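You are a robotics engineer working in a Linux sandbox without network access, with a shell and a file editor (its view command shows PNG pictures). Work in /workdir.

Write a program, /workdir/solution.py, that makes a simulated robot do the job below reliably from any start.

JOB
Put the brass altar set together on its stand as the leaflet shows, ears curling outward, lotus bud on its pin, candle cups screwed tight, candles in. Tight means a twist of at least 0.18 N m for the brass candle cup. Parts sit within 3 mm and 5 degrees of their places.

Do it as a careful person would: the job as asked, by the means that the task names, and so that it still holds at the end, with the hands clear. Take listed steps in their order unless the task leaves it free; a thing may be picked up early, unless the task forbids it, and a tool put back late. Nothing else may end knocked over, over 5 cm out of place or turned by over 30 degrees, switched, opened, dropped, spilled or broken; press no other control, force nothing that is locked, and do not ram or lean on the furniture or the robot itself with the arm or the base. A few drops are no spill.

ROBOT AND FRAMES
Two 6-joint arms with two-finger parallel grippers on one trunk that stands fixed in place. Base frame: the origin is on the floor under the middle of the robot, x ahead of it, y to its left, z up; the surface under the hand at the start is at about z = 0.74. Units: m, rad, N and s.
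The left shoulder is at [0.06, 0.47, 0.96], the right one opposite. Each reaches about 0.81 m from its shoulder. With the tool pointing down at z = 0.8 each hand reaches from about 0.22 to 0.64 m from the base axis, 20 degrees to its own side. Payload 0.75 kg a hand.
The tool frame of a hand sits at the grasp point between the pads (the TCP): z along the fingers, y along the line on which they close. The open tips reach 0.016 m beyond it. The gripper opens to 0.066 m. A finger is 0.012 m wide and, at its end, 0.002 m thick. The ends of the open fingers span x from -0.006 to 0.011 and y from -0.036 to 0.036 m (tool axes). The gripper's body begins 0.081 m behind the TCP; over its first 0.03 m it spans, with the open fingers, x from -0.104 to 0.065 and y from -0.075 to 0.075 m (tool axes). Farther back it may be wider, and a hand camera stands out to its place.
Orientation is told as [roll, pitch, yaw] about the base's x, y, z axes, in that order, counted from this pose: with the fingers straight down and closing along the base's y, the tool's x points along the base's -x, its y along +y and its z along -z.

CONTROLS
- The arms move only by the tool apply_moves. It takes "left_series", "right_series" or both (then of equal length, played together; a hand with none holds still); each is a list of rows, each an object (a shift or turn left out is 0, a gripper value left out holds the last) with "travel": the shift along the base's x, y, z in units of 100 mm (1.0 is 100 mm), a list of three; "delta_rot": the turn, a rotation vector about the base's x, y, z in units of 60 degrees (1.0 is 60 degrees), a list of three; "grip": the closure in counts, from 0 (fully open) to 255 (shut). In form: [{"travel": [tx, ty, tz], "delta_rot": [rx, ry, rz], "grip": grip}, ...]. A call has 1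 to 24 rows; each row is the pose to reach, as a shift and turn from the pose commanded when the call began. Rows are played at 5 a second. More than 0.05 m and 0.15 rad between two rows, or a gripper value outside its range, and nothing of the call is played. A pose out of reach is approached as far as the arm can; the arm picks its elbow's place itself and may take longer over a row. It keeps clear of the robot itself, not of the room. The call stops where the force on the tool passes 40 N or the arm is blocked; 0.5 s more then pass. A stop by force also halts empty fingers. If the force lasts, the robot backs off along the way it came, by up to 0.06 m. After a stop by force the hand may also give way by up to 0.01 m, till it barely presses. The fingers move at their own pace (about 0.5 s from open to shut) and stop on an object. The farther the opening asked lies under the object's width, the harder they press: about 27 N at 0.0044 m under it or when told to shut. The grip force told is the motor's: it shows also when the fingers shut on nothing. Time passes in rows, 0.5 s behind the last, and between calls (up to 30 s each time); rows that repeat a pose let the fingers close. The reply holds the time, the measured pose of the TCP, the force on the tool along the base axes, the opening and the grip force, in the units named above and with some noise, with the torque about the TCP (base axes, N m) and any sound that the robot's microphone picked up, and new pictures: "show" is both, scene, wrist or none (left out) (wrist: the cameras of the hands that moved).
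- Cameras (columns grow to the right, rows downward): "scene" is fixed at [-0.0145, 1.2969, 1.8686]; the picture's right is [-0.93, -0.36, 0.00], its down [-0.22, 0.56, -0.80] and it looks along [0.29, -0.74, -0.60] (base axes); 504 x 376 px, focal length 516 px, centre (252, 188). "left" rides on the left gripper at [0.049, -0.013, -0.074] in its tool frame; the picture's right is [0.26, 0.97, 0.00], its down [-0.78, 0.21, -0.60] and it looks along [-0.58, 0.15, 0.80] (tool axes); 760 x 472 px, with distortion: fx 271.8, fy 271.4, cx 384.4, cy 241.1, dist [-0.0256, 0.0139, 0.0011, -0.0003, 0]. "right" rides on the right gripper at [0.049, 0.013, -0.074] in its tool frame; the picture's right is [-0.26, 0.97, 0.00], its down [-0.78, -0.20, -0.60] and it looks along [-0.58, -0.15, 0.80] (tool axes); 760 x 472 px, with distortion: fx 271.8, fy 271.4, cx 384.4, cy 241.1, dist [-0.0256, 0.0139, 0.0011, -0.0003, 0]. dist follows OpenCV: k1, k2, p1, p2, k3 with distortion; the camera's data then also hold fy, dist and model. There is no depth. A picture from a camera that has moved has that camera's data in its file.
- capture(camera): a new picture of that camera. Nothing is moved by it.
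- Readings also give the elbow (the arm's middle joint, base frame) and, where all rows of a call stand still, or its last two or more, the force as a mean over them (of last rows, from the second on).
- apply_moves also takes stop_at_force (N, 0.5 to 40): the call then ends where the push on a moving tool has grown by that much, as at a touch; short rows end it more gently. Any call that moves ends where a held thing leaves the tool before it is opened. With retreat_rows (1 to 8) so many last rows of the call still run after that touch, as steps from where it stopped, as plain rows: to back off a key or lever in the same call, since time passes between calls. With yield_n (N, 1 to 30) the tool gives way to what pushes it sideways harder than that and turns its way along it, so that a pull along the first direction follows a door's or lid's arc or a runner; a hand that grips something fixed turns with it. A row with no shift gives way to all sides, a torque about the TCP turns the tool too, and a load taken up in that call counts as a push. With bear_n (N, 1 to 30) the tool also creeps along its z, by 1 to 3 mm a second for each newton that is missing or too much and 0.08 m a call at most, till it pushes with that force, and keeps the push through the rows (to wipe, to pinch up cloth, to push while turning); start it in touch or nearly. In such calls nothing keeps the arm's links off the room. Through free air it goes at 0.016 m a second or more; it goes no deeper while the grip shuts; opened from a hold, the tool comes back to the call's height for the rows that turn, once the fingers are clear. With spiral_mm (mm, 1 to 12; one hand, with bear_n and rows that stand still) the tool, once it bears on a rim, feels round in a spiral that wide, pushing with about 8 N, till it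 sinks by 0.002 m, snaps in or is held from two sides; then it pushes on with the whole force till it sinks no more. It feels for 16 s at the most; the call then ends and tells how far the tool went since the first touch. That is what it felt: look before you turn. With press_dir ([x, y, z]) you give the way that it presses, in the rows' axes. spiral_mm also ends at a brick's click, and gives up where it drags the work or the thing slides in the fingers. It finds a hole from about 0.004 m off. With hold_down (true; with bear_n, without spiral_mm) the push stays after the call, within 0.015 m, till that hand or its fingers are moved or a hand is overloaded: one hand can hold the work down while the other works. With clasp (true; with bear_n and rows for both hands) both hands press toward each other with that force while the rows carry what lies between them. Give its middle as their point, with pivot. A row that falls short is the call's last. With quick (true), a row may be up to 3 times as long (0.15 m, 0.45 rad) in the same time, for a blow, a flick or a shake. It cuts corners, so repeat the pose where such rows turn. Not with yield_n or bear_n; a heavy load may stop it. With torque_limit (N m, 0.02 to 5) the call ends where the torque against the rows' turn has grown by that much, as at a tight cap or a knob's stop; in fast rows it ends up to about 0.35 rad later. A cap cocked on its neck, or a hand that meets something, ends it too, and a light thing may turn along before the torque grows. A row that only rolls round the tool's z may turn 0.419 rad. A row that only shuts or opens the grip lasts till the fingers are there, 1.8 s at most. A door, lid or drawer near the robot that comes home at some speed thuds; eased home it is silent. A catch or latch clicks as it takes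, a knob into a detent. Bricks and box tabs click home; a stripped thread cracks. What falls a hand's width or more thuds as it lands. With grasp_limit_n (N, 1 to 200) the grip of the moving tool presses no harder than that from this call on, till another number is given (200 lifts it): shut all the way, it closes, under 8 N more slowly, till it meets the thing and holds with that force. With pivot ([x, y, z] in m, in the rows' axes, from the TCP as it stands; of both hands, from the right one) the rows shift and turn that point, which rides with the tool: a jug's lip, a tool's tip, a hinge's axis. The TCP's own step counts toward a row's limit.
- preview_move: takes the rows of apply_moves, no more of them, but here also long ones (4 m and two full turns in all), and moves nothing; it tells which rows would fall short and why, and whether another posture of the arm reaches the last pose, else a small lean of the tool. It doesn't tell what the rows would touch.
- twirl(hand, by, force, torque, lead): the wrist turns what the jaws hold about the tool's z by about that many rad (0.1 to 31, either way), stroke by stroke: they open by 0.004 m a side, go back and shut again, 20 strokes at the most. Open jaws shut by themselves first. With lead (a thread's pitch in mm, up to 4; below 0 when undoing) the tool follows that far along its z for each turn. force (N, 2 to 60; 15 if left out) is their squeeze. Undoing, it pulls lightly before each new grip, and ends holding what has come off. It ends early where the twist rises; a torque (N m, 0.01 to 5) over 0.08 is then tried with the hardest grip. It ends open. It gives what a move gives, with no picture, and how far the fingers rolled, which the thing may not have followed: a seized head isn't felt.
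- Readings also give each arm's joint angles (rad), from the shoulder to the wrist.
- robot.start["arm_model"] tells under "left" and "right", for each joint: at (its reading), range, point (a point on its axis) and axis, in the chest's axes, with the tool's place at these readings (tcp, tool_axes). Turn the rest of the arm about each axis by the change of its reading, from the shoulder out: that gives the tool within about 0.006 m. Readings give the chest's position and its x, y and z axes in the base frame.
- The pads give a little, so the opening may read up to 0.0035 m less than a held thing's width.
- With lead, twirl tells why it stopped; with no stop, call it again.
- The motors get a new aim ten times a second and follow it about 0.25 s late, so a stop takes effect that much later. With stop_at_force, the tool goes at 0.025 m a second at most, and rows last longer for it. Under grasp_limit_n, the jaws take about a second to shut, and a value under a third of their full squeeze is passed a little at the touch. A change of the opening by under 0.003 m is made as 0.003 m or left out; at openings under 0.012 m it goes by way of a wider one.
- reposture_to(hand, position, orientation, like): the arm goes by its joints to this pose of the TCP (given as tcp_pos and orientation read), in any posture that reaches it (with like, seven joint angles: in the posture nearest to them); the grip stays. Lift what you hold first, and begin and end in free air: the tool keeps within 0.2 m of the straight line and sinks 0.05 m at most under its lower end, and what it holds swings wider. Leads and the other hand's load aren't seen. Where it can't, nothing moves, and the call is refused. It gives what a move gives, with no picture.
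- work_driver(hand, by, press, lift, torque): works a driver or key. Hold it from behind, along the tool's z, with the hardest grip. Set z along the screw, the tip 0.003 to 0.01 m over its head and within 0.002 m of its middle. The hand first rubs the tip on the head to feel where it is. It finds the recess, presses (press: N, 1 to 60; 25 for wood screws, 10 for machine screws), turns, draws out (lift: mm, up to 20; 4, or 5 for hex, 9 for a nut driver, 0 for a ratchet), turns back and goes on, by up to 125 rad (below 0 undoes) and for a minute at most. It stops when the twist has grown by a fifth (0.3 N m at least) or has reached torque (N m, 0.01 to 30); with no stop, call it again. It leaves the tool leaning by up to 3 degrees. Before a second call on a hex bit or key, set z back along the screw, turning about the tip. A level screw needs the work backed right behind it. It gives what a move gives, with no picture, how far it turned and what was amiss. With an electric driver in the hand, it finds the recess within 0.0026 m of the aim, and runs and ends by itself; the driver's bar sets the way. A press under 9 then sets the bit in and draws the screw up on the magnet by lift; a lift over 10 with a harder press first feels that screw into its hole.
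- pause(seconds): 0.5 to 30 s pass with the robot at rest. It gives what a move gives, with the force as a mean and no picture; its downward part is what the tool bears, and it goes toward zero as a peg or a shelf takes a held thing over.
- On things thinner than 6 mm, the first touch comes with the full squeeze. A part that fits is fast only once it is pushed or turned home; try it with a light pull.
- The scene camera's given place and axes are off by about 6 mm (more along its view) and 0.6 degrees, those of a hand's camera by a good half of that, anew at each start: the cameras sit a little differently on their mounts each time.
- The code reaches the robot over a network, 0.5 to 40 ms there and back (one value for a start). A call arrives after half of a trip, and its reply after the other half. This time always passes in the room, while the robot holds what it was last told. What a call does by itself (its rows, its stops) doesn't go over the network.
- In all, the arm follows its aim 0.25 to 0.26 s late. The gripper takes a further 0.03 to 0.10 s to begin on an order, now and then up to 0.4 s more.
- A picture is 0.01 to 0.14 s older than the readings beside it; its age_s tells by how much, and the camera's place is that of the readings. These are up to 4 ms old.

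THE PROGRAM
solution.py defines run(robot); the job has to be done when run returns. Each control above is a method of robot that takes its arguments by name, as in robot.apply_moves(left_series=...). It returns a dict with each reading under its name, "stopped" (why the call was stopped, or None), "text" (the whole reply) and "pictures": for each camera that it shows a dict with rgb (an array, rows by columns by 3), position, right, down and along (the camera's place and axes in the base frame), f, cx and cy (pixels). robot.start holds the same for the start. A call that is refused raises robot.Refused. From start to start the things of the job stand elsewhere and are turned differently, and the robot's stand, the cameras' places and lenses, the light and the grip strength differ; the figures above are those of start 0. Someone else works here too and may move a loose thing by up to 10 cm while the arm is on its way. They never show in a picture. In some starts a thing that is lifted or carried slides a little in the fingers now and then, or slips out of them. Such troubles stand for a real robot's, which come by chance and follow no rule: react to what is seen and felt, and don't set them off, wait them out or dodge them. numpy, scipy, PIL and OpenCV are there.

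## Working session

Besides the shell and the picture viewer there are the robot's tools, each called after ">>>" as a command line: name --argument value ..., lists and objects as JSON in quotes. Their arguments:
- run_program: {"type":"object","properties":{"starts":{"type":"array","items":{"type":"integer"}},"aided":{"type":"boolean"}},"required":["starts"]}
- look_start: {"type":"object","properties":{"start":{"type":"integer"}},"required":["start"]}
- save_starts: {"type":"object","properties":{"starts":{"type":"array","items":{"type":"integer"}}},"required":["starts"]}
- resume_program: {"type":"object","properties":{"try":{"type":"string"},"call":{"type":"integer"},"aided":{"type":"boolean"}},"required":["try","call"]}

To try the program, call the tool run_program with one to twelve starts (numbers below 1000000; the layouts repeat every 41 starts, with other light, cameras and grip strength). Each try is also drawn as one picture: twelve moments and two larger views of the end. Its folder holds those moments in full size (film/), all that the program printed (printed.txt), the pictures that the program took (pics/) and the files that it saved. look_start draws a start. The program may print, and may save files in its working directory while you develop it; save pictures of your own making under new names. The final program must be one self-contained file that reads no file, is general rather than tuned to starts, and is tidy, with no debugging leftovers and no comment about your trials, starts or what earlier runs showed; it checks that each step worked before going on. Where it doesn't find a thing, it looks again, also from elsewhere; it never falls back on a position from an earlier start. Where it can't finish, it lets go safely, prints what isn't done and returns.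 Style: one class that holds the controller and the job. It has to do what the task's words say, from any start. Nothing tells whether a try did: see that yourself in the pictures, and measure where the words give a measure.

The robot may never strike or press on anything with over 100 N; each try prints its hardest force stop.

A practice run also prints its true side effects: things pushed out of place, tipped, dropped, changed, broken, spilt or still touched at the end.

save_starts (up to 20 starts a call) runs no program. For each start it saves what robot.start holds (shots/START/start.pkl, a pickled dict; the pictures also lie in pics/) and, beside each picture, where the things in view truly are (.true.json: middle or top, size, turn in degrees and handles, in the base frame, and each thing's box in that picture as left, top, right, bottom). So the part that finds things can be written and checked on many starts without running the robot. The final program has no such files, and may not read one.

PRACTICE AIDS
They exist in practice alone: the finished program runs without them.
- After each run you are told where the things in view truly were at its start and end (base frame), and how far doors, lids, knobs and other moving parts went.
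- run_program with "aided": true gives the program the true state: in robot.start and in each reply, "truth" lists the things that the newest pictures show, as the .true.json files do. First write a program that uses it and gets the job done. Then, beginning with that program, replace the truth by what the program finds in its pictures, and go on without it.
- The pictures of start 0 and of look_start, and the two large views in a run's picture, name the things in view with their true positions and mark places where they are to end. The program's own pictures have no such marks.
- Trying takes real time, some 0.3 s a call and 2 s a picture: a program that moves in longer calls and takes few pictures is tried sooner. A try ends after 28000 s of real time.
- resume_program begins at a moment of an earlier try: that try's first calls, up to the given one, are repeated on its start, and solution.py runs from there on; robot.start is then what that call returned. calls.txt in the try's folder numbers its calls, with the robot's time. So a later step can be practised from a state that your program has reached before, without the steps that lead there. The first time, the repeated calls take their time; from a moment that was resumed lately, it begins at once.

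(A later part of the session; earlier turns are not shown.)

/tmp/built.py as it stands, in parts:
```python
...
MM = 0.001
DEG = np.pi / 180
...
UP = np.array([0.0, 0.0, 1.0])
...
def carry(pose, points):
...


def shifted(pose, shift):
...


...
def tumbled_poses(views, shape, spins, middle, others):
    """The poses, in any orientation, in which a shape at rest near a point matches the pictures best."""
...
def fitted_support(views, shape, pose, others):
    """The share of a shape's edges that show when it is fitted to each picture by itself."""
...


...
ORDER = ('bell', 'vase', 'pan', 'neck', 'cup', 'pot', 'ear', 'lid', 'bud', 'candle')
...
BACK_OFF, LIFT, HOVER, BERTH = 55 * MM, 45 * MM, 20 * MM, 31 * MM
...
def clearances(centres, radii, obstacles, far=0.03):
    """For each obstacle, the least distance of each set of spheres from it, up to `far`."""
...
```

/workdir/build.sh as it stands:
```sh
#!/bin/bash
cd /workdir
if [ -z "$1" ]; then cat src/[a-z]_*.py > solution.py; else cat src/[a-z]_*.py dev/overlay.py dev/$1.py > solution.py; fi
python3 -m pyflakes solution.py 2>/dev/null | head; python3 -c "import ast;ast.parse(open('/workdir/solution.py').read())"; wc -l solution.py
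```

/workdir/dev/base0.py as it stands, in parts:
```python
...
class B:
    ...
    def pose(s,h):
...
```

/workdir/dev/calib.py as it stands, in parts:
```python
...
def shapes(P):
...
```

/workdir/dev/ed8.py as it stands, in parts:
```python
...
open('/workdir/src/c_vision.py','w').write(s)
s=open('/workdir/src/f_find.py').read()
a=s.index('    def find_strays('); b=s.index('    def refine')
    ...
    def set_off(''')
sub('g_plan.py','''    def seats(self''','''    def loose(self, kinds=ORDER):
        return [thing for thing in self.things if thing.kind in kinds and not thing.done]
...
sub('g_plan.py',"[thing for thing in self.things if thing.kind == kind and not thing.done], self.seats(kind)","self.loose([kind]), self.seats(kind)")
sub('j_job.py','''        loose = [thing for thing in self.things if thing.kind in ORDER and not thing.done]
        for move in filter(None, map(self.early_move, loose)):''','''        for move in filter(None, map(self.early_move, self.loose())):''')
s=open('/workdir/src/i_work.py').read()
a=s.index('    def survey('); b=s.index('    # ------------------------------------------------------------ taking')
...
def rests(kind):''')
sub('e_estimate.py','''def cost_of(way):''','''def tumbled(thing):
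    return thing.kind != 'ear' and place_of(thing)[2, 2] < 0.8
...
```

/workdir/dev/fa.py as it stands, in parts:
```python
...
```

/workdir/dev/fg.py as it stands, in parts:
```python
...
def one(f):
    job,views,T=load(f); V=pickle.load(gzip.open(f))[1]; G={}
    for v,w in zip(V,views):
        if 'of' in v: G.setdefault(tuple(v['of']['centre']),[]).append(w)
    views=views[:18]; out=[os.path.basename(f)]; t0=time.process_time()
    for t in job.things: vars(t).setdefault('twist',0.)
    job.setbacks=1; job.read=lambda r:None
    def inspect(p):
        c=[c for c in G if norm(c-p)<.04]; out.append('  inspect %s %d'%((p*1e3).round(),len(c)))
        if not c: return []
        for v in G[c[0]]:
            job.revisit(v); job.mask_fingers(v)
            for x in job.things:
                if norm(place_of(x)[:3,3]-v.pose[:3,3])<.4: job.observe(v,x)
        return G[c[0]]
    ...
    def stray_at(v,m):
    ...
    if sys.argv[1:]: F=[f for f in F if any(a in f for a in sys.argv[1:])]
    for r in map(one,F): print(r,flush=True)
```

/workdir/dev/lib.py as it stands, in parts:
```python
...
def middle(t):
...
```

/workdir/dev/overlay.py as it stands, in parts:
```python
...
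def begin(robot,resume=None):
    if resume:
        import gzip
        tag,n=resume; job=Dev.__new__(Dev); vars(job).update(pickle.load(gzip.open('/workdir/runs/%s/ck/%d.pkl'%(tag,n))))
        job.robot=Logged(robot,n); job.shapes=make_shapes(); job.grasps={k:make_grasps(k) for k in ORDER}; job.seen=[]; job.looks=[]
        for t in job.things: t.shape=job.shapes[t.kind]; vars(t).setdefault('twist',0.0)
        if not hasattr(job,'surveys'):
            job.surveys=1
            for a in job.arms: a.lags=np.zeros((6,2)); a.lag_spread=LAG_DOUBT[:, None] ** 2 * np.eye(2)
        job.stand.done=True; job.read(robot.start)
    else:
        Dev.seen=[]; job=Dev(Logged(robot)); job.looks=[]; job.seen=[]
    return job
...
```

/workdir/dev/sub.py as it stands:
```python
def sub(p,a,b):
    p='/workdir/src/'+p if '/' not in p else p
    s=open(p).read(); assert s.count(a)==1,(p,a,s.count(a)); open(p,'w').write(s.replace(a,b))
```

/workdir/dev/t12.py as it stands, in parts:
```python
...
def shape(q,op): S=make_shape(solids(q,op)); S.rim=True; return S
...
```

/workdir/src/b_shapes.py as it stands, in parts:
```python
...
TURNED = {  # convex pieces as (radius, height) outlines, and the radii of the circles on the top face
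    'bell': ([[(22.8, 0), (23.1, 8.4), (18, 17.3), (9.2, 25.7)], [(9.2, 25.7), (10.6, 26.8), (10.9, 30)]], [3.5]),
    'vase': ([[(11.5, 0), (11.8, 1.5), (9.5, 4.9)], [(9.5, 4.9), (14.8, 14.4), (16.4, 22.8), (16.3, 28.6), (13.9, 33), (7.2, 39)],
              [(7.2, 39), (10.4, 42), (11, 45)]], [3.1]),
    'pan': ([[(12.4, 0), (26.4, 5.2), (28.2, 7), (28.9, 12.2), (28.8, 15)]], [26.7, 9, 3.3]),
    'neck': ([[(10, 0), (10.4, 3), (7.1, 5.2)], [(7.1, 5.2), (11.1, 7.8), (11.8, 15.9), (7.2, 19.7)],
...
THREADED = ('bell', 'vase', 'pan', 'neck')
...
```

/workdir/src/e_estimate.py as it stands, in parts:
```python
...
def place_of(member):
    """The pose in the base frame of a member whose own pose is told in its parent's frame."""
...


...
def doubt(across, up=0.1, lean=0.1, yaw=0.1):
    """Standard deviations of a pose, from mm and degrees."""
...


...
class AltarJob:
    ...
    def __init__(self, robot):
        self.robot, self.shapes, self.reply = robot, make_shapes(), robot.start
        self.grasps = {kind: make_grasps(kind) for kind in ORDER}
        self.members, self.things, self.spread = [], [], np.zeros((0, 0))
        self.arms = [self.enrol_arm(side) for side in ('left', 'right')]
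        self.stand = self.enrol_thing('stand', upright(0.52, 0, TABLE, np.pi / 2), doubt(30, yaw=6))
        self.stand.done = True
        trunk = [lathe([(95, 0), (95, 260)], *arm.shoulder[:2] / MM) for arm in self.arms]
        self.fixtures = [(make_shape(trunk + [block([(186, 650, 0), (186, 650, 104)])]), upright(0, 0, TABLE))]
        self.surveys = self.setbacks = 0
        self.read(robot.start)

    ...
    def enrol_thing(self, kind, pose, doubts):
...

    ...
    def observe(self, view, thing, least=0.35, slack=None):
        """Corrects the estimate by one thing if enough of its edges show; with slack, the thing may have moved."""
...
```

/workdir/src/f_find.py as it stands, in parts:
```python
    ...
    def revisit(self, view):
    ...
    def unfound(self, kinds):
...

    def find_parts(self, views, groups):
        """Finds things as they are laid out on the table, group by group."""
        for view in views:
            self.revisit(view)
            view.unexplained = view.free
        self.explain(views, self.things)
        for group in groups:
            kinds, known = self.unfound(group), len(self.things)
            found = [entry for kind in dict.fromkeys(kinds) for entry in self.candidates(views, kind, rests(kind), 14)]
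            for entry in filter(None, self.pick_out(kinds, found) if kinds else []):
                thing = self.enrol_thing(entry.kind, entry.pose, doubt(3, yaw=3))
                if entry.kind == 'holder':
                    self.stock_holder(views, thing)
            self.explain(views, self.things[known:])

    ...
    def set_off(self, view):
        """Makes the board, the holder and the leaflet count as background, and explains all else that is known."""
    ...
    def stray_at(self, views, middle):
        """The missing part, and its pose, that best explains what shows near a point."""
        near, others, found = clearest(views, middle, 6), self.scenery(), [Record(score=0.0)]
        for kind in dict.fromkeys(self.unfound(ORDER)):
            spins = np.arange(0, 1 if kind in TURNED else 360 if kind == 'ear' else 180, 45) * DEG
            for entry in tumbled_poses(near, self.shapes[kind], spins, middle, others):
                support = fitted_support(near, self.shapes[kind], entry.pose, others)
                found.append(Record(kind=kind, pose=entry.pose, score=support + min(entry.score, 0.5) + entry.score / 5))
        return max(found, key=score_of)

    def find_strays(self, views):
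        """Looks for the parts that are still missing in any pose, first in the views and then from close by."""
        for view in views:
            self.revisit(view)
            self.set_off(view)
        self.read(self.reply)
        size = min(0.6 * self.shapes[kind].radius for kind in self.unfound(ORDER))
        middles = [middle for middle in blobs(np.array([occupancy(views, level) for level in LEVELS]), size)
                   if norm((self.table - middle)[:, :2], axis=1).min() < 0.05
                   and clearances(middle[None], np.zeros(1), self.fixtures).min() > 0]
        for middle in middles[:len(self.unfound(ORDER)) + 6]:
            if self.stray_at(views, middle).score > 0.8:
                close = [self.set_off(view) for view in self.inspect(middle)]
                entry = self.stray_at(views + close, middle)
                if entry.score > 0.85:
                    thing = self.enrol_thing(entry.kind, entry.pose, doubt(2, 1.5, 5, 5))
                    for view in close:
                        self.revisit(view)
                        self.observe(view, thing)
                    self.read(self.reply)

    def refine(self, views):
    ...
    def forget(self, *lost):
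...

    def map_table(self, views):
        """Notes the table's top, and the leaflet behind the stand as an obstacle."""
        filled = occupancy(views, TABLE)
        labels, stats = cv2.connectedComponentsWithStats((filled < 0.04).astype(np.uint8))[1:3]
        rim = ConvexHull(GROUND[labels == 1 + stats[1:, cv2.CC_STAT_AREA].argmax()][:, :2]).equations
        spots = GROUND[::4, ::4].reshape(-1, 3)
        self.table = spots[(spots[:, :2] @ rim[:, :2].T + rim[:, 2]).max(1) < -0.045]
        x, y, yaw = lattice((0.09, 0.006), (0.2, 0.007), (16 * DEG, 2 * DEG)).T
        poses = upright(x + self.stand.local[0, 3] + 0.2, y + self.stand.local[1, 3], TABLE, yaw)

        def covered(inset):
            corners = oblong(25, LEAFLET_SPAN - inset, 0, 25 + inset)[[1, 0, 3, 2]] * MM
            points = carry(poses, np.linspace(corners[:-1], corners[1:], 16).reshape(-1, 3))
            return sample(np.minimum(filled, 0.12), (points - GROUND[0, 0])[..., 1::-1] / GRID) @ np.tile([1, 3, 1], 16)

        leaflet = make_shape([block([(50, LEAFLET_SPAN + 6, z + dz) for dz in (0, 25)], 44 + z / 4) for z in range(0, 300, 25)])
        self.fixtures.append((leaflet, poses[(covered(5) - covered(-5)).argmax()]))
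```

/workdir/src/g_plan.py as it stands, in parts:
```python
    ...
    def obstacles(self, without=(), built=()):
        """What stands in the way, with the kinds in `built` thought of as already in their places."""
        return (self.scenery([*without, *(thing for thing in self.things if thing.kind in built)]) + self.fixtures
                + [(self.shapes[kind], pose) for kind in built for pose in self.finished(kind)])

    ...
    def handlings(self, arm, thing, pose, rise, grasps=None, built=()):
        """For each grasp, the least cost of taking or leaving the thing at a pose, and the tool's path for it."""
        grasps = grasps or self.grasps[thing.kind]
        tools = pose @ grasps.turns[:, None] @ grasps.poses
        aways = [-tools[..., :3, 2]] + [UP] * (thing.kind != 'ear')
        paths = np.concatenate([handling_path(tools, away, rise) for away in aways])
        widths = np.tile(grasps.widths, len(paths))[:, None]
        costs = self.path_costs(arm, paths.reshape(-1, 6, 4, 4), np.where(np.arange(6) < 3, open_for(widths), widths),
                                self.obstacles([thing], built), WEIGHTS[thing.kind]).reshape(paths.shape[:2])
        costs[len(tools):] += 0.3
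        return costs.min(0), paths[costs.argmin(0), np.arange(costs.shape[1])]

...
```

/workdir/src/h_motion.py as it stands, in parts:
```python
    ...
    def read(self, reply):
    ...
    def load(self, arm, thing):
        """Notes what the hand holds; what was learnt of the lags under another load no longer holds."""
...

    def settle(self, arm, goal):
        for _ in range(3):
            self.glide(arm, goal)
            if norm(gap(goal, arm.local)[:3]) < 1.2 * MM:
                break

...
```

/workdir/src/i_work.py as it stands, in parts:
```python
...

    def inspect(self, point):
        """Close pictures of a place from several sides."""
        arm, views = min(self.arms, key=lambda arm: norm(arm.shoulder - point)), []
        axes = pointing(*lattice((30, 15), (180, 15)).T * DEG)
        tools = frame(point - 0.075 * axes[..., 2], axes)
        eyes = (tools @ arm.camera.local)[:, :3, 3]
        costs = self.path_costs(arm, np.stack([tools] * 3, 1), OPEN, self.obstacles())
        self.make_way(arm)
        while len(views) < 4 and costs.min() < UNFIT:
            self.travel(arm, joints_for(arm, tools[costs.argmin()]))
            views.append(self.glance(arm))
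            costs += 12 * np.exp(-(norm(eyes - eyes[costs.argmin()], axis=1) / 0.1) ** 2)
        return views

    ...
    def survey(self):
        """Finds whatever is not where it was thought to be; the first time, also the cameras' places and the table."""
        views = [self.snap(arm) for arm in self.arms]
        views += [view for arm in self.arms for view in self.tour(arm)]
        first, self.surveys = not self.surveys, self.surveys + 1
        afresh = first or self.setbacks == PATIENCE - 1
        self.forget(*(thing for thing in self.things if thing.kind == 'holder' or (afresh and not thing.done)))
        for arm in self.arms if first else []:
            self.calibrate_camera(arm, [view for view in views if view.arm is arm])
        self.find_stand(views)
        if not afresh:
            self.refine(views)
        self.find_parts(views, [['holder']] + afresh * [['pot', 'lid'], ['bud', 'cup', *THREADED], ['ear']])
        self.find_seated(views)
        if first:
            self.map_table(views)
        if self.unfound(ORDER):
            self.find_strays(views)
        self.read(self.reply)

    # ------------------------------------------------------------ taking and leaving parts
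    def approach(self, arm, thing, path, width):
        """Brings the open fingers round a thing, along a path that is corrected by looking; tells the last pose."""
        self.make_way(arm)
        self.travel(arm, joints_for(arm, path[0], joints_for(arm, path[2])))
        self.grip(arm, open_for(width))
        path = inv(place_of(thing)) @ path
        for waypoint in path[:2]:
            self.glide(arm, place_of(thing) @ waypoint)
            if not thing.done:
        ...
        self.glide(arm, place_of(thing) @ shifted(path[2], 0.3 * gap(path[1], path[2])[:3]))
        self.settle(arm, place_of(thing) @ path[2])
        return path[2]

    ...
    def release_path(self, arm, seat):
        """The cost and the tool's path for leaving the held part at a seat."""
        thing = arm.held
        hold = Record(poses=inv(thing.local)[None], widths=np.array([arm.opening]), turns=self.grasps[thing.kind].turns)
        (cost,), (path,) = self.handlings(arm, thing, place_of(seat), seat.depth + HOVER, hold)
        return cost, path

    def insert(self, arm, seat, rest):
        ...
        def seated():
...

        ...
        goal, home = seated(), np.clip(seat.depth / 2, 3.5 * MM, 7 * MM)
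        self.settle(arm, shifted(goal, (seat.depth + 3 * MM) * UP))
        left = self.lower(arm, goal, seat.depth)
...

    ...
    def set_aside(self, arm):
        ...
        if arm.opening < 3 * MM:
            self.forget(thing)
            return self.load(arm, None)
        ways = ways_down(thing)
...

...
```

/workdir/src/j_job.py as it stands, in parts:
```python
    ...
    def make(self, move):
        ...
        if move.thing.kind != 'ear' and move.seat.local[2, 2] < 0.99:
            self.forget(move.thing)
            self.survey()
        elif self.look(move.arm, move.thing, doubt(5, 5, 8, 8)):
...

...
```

```bash
cd /workdir/dev && cat > ed9.py <<'E'
from sub import sub
sub('g_plan.py',"""        aways = [-tools[..., :3, 2]] + [UP] * (thing.kind != 'ear')
""","""        upward = UP - tools[..., :3, 1] * tools[..., 2:3, 1] - 0.01 * tools[..., :3, 2]
        aways = [-tools[..., :3, 2]] + [upward / norm(upward, axis=-1, keepdims=True)] * (thing.kind != 'ear')
""")
sub('g_plan.py',"""+ self.fixtures
                + [(self.shapes[kind], pose)""","""+ self.fixtures
                + self.suspects + [(self.shapes[kind], pose)""")
sub('e_estimate.py',"        self.surveys = self.setbacks = 0\n","        self.surveys, self.setbacks, self.fallen, self.suspects = 0, 0, set(), []\n")
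sub('i_work.py','''        """The cost and the tool's path for leaving the held part at a seat."""
        thing = arm.held
''','''        """The cost and the tool's path for leaving the held part at a seat, where the fingertips may just touch down."""
        thing, spare = arm.held, 3 * MM * UP
''')
sub('i_work.py','''place_of(seat), seat.depth + HOVER, hold)
        return cost, path
''','''shifted(place_of(seat), spare), seat.depth + HOVER, hold)
        return cost, shifted(path, -spare)
''')
sub('i_work.py','''    def inspect(self, point):
        """Close pictures of a place from several sides."""
''','''    def inspect(self, shape, pose):
        """Close pictures of a thing from several sides."""
        point = carry(pose, shape.middle[None])[0]
''')
sub('i_work.py',"point - 0.075 * axes[..., 2]","point - (0.05 + shape.radius) * axes[..., 2]")
sub('i_work.py','''        self.find_parts(views, [['holder']] + afresh * [['pot', 'lid'], ['bud', 'cup', *THREADED], ['ear']])
''','''        self.find_parts(views, () if afresh else self.fallen if self.setbacks < 2 else ORDER)
''')
sub('i_work.py','''            self.forget(thing)
            return self.load(arm, None)''','''            self.lose(thing)
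            return self.load(arm, None)''')
sub('j_job.py',"            self.forget(move.thing)\n","            self.lose(move.thing)\n")
sub('i_work.py',"        self.settle(arm, place_of(thing) @ path[2])","        self.settle(arm, place_of(thing) @ path[2], 1.6 * MM)")
sub('i_work.py',"(seat.depth + 3 * MM) * UP))","(seat.depth + 3 * MM) * UP), 1.2 * MM)")
sub('h_motion.py',"def settle(self, arm, goal):","def settle(self, arm, goal, within):")
sub('h_motion.py',"[:3]) < 1.2 * MM:","[:3]) < within:")
sub('f_find.py','''    def find_parts(self, views, groups):
        """Finds things as they are laid out on the table, group by group."""''','''    def find_parts(self, views, without):
        """Finds missing things that stand on the table as they were laid out, the largest first."""''')
sub('f_find.py','''        for group in groups:
            kinds, known = self.unfound(group), len(self.things)''','''        for group in ('holder',), ('pot', 'lid'), ('bud', 'cup', *THREADED), ('ear',):
            kinds, known = self.unfound(kind for kind in group if kind not in without), len(self.things)''')
sub('f_find.py','''        for middle in middles[:len(self.unfound(ORDER)) + 6]:
            if self.stray_at(views, middle).score > 0.8:
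                close = [self.set_off(view) for view in self.inspect(middle)]
                entry = self.stray_at(views + close, middle)
                if entry.score > 0.85:
                    thing = self.enrol_thing(entry.kind, entry.pose, doubt(2, 1.5, 5, 5))
                    for view in close:
                        self.revisit(view)
                        self.observe(view, thing)
                    self.read(self.reply)
''','''        guesses = [self.stray_at(views, middle) for middle in middles[:len(self.unfound(ORDER)) + 5]]
        guesses = sorted((guess for guess in guesses if guess.score > 0.8), key=score_of, reverse=True)
        self.suspects = [(self.shapes[guess.kind], guess.pose) for guess in guesses]
        for guess, suspect in zip(guesses, self.suspects):
            close = [self.set_off(view) for view in self.inspect(*suspect)] if self.unfound(ORDER) else []
            entry = self.stray_at(views + close, guess.middle)
            if entry.score > 0.85:
                thing = self.enrol_thing(entry.kind, entry.pose, doubt(2, 1.5, 5, 5))
                for view in close:
                    self.revisit(view)
                    self.observe(view, thing)
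                self.read(self.reply)
''')
sub('f_find.py','''                found.append(Record(kind=kind, pose=entry.pose, score=support + min(entry.score, 0.5) + entry.score / 5))
''','''                score = support + min(entry.score, 0.5) + entry.score / 5
                found.append(Record(kind=kind, middle=middle, pose=entry.pose, score=score))
''')
sub('f_find.py','''    def map_table(self, views):''','''    def lose(self, thing):
        """Forgets a part that may have come to lie in any pose."""
        self.fallen.add(thing.kind)
        self.forget(thing)

    def map_table(self, views):''')
sub('i_work.py','''            self.find_strays(views)
        self.read(self.reply)''','''            self.find_strays(views)
        self.suspects = []
        self.read(self.reply)''')
sub('/workdir/dev/fg.py',"job.setbacks=1;","job.setbacks=1; job.fallen=set(ORDER); job.suspects=[];")
sub('/workdir/dev/fg.py',"    def inspect(p):\n","    def inspect(sh,T):\n        p=carry(T,sh.middle[None])[0]\n")
sub('/workdir/dev/overlay.py',"        job.stand.done=True;","        vars(job).setdefault('fallen',set()); job.suspects=[]; job.stand.done=True;")
E
python3 ed9.py && sed -i 's/map(one,F)/Pool(2).imap(one,F)/' fg.py && cd .. && ./build.sh e13 && cd dev && OMP_NUM_THREADS=1 python3 fg.py 63316 63421 61343 61345 61350 61366 61380 61392 > fg.out 2>&1; grep -v inspect fg.out | cut -c1-120
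```

```text
Shell command timed out.
Tool interaction exceeded 880.0 seconds.
```

```bash

```

```text
(no output)
```

```bash
cd /workdir/dev; pkill -f fg.py; free -m; grep -v inspect fg.out | cut -c1-120
```

```text
               total        used        free      shared  buff/cache   available
Mem:            3984         249        3832          13          53        3734
Swap:              0           0           0
63316.pkl
  stray [ 500. -168.  759.] n18 -> neck 1.27 tilt 6 | true brass neck piece d11 tilt 0
  stray [370. 230. 777.] n18 -> neck 0.72 tilt 36 | true brass censer pot d111 tilt 0
  stray [375. 360. 753.] n18 -> neck 1.31 tilt 4 | true brass neck piece d4 tilt 0
  stray [ 358. -135.  777.] n18 -> bud 1.35 tilt 8 | true brass lotus bud d11 tilt 0
  stray [330. 375. 795.] n18 -> neck 0.74 tilt 152 | true brass bell piece d43 tilt 120
  stray [340.  65. 771.] n18 -> cup 1.14 tilt 89 | true brass candle cup d19 tilt 88
  stray [ 430. -200.  759.] n18 -> vase 1.09 tilt 110 | true brass vase piece d9 tilt 90
  stray [ 423. -160.  789.] n18 -> vase 0.69 tilt 97 | true brass vase piece d47 tilt 90
  stray [ 378. -258.  747.] n18 -> pan 1.22 tilt 170 | true brass drip pan d28 tilt 0
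  stray [ 365. -228.  759.] n18 -> pan 1.19 tilt 155 | true brass drip pan d30 tilt 0
  stray [ 858. -463.  747.] n18 -> bud 0.47 tilt 45 | true brass bell piece d251 tilt 0
  stray [ 858. -355.  747.] n18 -> bud 0.48 tilt 78 | true brass bell piece d239 tilt 0
  stray [858. 490. 759.] n18 -> bud 0.41 tilt 89 | true brass drip pan d378 tilt 0
  stray [ 358. -135.  777.] n22 -> bud 1.23 tilt 5 | true brass lotus bud d11 tilt 0
  stray [375. 360. 753.] n22 -> neck 1.32 tilt 0 | true brass neck piece d4 tilt 0
  stray [ 500. -168.  759.] n22 -> neck 1.23 tilt 5 | true brass neck piece d11 tilt 0
  stray [ 378. -258.  747.] n22 -> pan 1.23 tilt 0 | true brass drip pan d28 tilt 0
  stray [ 365. -228.  759.] n22 -> cup 0.63 tilt 84 | true brass drip pan d30 tilt 0
  stray [340.  65. 771.] n22 -> cup 1.15 tilt 89 | true brass candle cup d19 tilt 88
  stray [ 430. -200.  759.] n22 -> vase 1.20 tilt 91 | true brass vase piece d9 tilt 90
  MISSING brass bell piece [0.32 0.39 0.76] tilt 120
  cpu 165
63421.pkl
  stray [603.  10. 747.] n18 -> neck 1.26 tilt 95 | true brass neck piece d7 tilt 90
  stray [390.   5. 747.] n18 -> bud 1.32 tilt 117 | true brass lotus bud d7 tilt 114
  stray [ 288. -145.  753.] n18 -> neck 1.15 tilt 103 | true brass neck piece d5 tilt 90
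  stray [ 485. -238.  789.] n18 -> bell 1.42 tilt 0 | true brass bell piece d38 tilt 0
  stray [ 378. -318.  801.] n18 -> ear 1.00 tilt 0 | true brass censer ear d27 tilt 11
  stray [220. 242. 801.] n18 -> vase 1.34 tilt 0 | true brass vase piece d38 tilt 0
  stray [473. 250. 795.] n18 -> bud 0.93 tilt 98 | true brass drip pan d50 tilt 180
  stray [ 480. -153.  801.] n18 -> bell 1.18 tilt 151 | true brass bell piece d90 tilt 0
  stray [470. 167. 795.] n18 -> lid 0.76 tilt 14 | true brass drip pan d94 tilt 180
  stray [ 398. -125.  753.] n18 -> cup 0.91 tilt 82 | true brass candle cup d7 tilt 88
  stray [313. -30. 747.] n18 -> lid 1.38 tilt 2 | true brass censer lid d32 tilt 0
  stray [283. -48. 747.] n18 -> lid 1.38 tilt 0 | true brass censer lid d38 tilt 0
  stray [315. -63. 783.] n18 -> lid 1.38 tilt 0 | true brass censer lid d18 tilt 0
  stray [345. -80. 747.] n18 -> lid 1.37 tilt 0 | true brass censer lid d37 tilt 0
  stray [ 315. -100.  747.] n18 -> ear 0.90 tilt 131 | true brass censer ear d41 tilt 90
  stray [ 438. -685.  747.] n18 -> ear 0.81 tilt 77 | true brass censer ear d345 tilt 3
  stray [ 423. -633.  801.] n18 -> vase 0.26 tilt 11 | true brass censer ear d292 tilt 3
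  stray [ 485. -238.  789.] n22 -> bell 1.39 tilt 0 | true brass bell piece d38 tilt 0
  stray [283. -48. 747.] n22 -> lid 1.34 tilt 0 | true brass censer lid d38 tilt 0
  stray [315. -63. 783.] n22 -> vase 0.91 tilt 80 | true brass censer lid d18 tilt 0
  stray [313. -30. 747.] n22 -> neck 0.96 tilt 103 | true brass censer lid d32 tilt 0
  stray [345. -80. 747.] n22 -> cup 0.82 tilt 59 | true brass censer lid d37 tilt 0
  stray [220. 242. 801.] n18 -> pan 0.78 tilt 128 | true brass vase piece d38 tilt 0
  stray [390.   5. 747.] n22 -> bud 1.18 tilt 116 | true brass lotus bud d7 tilt 114
  stray [603.  10. 747.] n22 -> neck 1.28 tilt 92 | true brass neck piece d7 tilt 90
  stray [ 480. -153.  801.] n18 -> pan 1.31 tilt 144 | true brass bell piece d90 tilt 0
  stray [ 288. -145.  753.] n22 -> cup 0.56 tilt 92 | true brass neck piece d5 tilt 90
  stray [ 378. -318.  801.] n22 -> ear 0.53 tilt 128 | true brass censer ear d27 tilt 11
  stray [473. 250. 795.] n22 -> cup 0.48 tilt 101 | true brass drip pan d50 tilt 180
  stray [ 398. -125.  753.] n22 -> cup 1.07 tilt 85 | true brass candle cup d7 tilt 88
  stray [ 315. -100.  747.] n22 -> candle 1.31 tilt 91 | true brass censer ear d41 tilt 90
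  stray [ 438. -685.  747.] n18 -> ear 0.81 tilt 77 | true brass censer ear d345 tilt 3
  MISSING brass drip pan [0.49 0.25 0.75] tilt 180
  MISSING red altar candle [ 0.37 -0.15  0.8 ] tilt 14
  MISSING brass censer ear [ 0.28 -0.11  0.75] tilt 90
  MISSING brass neck piece [ 0.29 -0.14  0.75] tilt 90
  MISSING red altar candle [ 0.38 -0.19  0.8 ] tilt 15
  MISSING brass censer ear [ 0.38 -0.3   0.78] tilt 11
  MISSING brass vase piece [-0.03 -0.21  0.06] tilt 76
  MISSING red altar candle [ 0.39 -0.18  0.78] tilt 0
  MISSING red altar candle [ 0.39 -0.22  0.78] tilt 0
  MISSING brass censer ear [ 0.41 -0.34  0.77] tilt 3
  MISSING red altar candle [ 0.39 -0.18  0.78] tilt 0
  GHOST vase [ 0.31 -0.05  0.76]
  GHOST neck [ 0.31 -0.03  0.75]
  GHOST pan [ 0.48 -0.13  0.76]
  GHOST candle [ 0.29 -0.07  0.75]
  cpu 374
61343.pkl
  stray [368. 242. 759.] n18 -> neck 1.09 tilt 28 | true brass neck piece d7 tilt 90
  stray [ 270. -253.  759.] n18 -> bud 1.31 tilt 95 | true brass lotus bud d8 tilt 90
  stray [345. -33. 759.] n18 -> cup 1.27 tilt 4 | true brass candle cup d3 tilt 0
  stray [ 403. -375.  747.] n18 -> candle 1.39 tilt 86 | true red altar candle d21 tilt 90
  stray [ 440. -388.  747.] n18 -> candle 1.40 tilt 89 | true red altar candle d19 tilt 90
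  stray [615. -45. 771.] n18 -> bell 1.35 tilt 0 | true brass bell piece d17 tilt 0
  stray [485.  65. 753.] n18 -> vase 1.34 tilt 0 | true brass vase piece d10 tilt 0
  stray [480.  30. 795.] n18 -> bell 1.00 tilt 10 | true brass vase piece d46 tilt 0
  stray [ 393. -513.  783.] n18 -> pot 0.31 tilt 136 | true brass drip pan d44 tilt 180
  stray [ 220. -603.  801.] n18 -> bell 0.46 tilt 72 | true brass censer ear d126 tilt 3
  stray [285. -35. 747.] n18 -> pot 1.23 tilt 4 | true brass censer pot d38 tilt 0
  stray [238. -13. 747.] n18 -> candle 0.69 tilt 180 | true brass censer pot d44 tilt 0
  stray [225.  -3. 801.] n18 -> pan 0.65 tilt 125 | true brass censer pot d53 tilt 0
  stray [ 440. -388.  747.] n18 -> candle 1.40 tilt 89 | true red altar candle d19 tilt 90
  stray [ 403. -375.  747.] n18 -> bell 0.75 tilt 95 | true red altar candle d21 tilt 90
  stray [615. -45. 771.] n18 -> bell 1.35 tilt 0 | true brass bell piece d17 tilt 0
  stray [485.  65. 753.] n18 -> vase 1.34 tilt 0 | true brass vase piece d10 tilt 0
  stray [ 270. -253.  759.] n18 -> bud 1.31 tilt 95 | true brass lotus bud d8 tilt 90
  stray [345. -33. 759.] n18 -> cup 1.27 tilt 4 | true brass candle cup d3 tilt 0
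  stray [285. -35. 747.] n18 -> pot 1.23 tilt 4 | true brass censer pot d38 tilt 0
  stray [368. 242. 759.] n18 -> neck 1.09 tilt 28 | true brass neck piece d7 tilt 90
  stray [480.  30. 795.] n18 -> pan 0.89 tilt 155 | true brass vase piece d46 tilt 0
  TILT neck 28 true 90
  MISSING brass drip pan [ 0.4  -0.54  0.75] tilt 180
  GHOST pan [0.48 0.   0.78]
  cpu 216
61345.pkl
  stray [ 318. -148.  759.] n18 -> neck 1.28 tilt 8 | true brass neck piece d10 tilt 180
  stray [ 325. -250.  777.] n18 -> vase 1.38 tilt 4 | true brass vase piece d16 tilt 0
  stray [238. 185. 771.] n18 -> cup 1.15 tilt 87 | true brass candle cup d19 tilt 88
  stray [ 415. -153.  801.] n18 -> candle 1.30 tilt 0 | true red altar candle d10 tilt 0
  stray [ 645. -143.  747.] n18 -> bud 1.31 tilt 3 | true brass lotus bud d17 tilt 0
  stray [ 468. -308.  801.] n18 -> neck 0.74 tilt 37 | true brass drip pan d57 tilt 0
  stray [ 608. -110.  771.] n18 -> bell 1.28 tilt 123 | true brass bell piece d18 tilt 120
  stray [368. -35. 783.] n18 -> lid 1.32 tilt 6 | true brass censer lid d19 tilt 0
  stray [340. -15. 747.] n18 -> bell 0.78 tilt 117 | true brass censer lid d40 tilt 0
  stray [363. -73. 747.] n18 -> vase 0.69 tilt 84 | true brass censer lid d46 tilt 0
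  stray [370.  -3. 747.] n18 -> lid 1.32 tilt 6 | true brass censer lid d34 tilt 0
  stray [395. -60. 747.] n18 -> bud 0.81 tilt 37 | true brass censer lid d41 tilt 0
  stray [ 198. -648.  777.] n18 -> candle 0.67 tilt 26 | true brass censer ear d244 tilt 3
  stray [ 325. -250.  777.] n18 -> vase 1.38 tilt 4 | true brass vase piece d16 tilt 0
  stray [368. -35. 783.] n18 -> lid 1.32 tilt 6 | true brass censer lid d19 tilt 0
  stray [370.  -3. 747.] n18 -> bud 0.90 tilt 0 | true brass censer lid d34 tilt 0
  stray [ 645. -143.  747.] n18 -> bell 0.75 tilt 104 | true brass lotus bud d17 tilt 0
  stray [ 415. -153.  801.] n18 -> candle 1.30 tilt 0 | true red altar candle d10 tilt 0
  stray [ 608. -110.  771.] n18 -> bell 1.28 tilt 123 | true brass bell piece d18 tilt 120
  stray [ 318. -148.  759.] n18 -> neck 1.28 tilt 8 | true brass neck piece d10 tilt 180
  stray [238. 185. 771.] n18 -> cup 1.15 tilt 87 | true brass candle cup d19 tilt 88
  stray [395. -60. 747.] n18 -> pan 1.05 tilt 168 | true brass censer lid d41 tilt 0
  MISSING brass drip pan [ 0.48 -0.3   0.75] tilt 0
  TILT neck 8 true 180
  MISSING brass lotus bud [ 0.65 -0.13  0.76] tilt 0
  GHOST bud [ 0.37 -0.    0.76]
  GHOST pan [ 0.37 -0.05  0.75]
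  cpu 178
61350.pkl
  stray [385. 297. 783.] n18 -> cup 1.35 tilt 11 | true brass candle cup d27 tilt 0
  stray [ 300. -153.  759.] n18 -> bud 1.34 tilt 75 | true brass lotus bud d7 tilt 90
  stray [243.  30. 747.] n18 -> vase 1.33 tilt 72 | true brass vase piece d11 tilt 75
  stray [470. 125. 771.] n18 -> bell 1.42 tilt 0 | true brass bell piece d17 tilt 0
  stray [465.  72. 801.] n18 -> pan 1.21 tilt 134 | true brass bell piece d73 tilt 0
  stray [ 430. -183.  795.] n18 -> candle 1.37 tilt 0 | true red altar candle d8 tilt 0
  stray [398.  47. 783.] n18 -> pan 1.32 tilt 136 | true brass drip pan d24 tilt 42
  stray [275. -70. 783.] n18 -> lid 1.37 tilt 1 | true brass censer lid d19 tilt 0
  stray [ 310. -105.  795.] n18 -> cup 0.77 tilt 125 | true brass censer lid d53 tilt 0
  stray [310. -73. 747.] n18 -> lid 1.14 tilt 14 | true brass censer lid d34 tilt 0
  stray [258. -43. 747.] n18 -> candle 1.03 tilt 87 | true brass censer lid d42 tilt 0
  stray [240. -73. 747.] n18 -> bell 0.66 tilt 39 | true brass censer lid d45 tilt 0
  stray [ 213. -613.  801.] n18 -> lid 0.64 tilt 56 | true brass censer ear d168 tilt 3
  stray [470. 125. 771.] n18 -> bell 1.42 tilt 0 | true brass bell piece d17 tilt 0
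  stray [ 430. -183.  795.] n18 -> candle 1.37 tilt 0 | true red altar candle d8 tilt 0
  stray [275. -70. 783.] n18 -> lid 1.37 tilt 1 | true brass censer lid d19 tilt 0
  stray [385. 297. 783.] n18 -> cup 1.35 tilt 11 | true brass candle cup d27 tilt 0
  stray [ 300. -153.  759.] n18 -> bud 1.34 tilt 75 | true brass lotus bud d7 tilt 90
  stray [243.  30. 747.] n18 -> vase 1.33 tilt 72 | true brass vase piece d11 tilt 75
  stray [398.  47. 783.] n18 -> pan 1.32 tilt 136 | true brass drip pan d24 tilt 42
  stray [465.  72. 801.] n18 -> neck 0.57 tilt 22 | true brass bell piece d73 tilt 0
  stray [310. -73. 747.] n18 -> neck 1.04 tilt 100 | true brass censer lid d34 tilt 0
  TILT pan 136 true 42
  TILT bud 75 true 90
  GHOST neck [ 0.3  -0.07  0.75]
  cpu 178
```

```bash
cd /workdir/dev && python3 - <<'E'
from sub import sub
sub('f_find.py',"if entry.score > 0.85:","if entry.score > 0.95:")
sub('f_find.py','''                support = fitted_support(near, self.shapes[kind], entry.pose, others)
                score = support + min(entry.score, 0.5) + entry.score / 5
                found.append(Record(kind=kind, middle=middle, pose=entry.pose, score=score))
''','''                if clearances(carry(entry.pose, shape.middle[None]), np.zeros(1), others).min() > 2 * MM:
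                    score = fitted_support(near, shape, entry.pose, others) + min(entry.score, 0.5) + entry.score / 5
                    found.append(Record(kind=kind, middle=middle, pose=entry.pose, score=score))
''')
sub('f_find.py','''            spins = np.arange(0, 1 if kind in TURNED else 360 if kind == 'ear' else 180, 45) * DEG
            for entry in tumbled_poses(near, self.shapes[kind], spins, middle, others):''','''            shape, spins = self.shapes[kind], np.arange(0, 1 if kind in TURNED else 360 if kind == 'ear' else 180, 45) * DEG
            for entry in tumbled_poses(near, shape, spins, middle, others):''')
E
cd .. && ./build.sh e13; du -sh runs; df -h . | tail -1
```

```text
1948 solution.py
1.4G	runs
/dev/vda        252G  3.4G   78G   5% /
```

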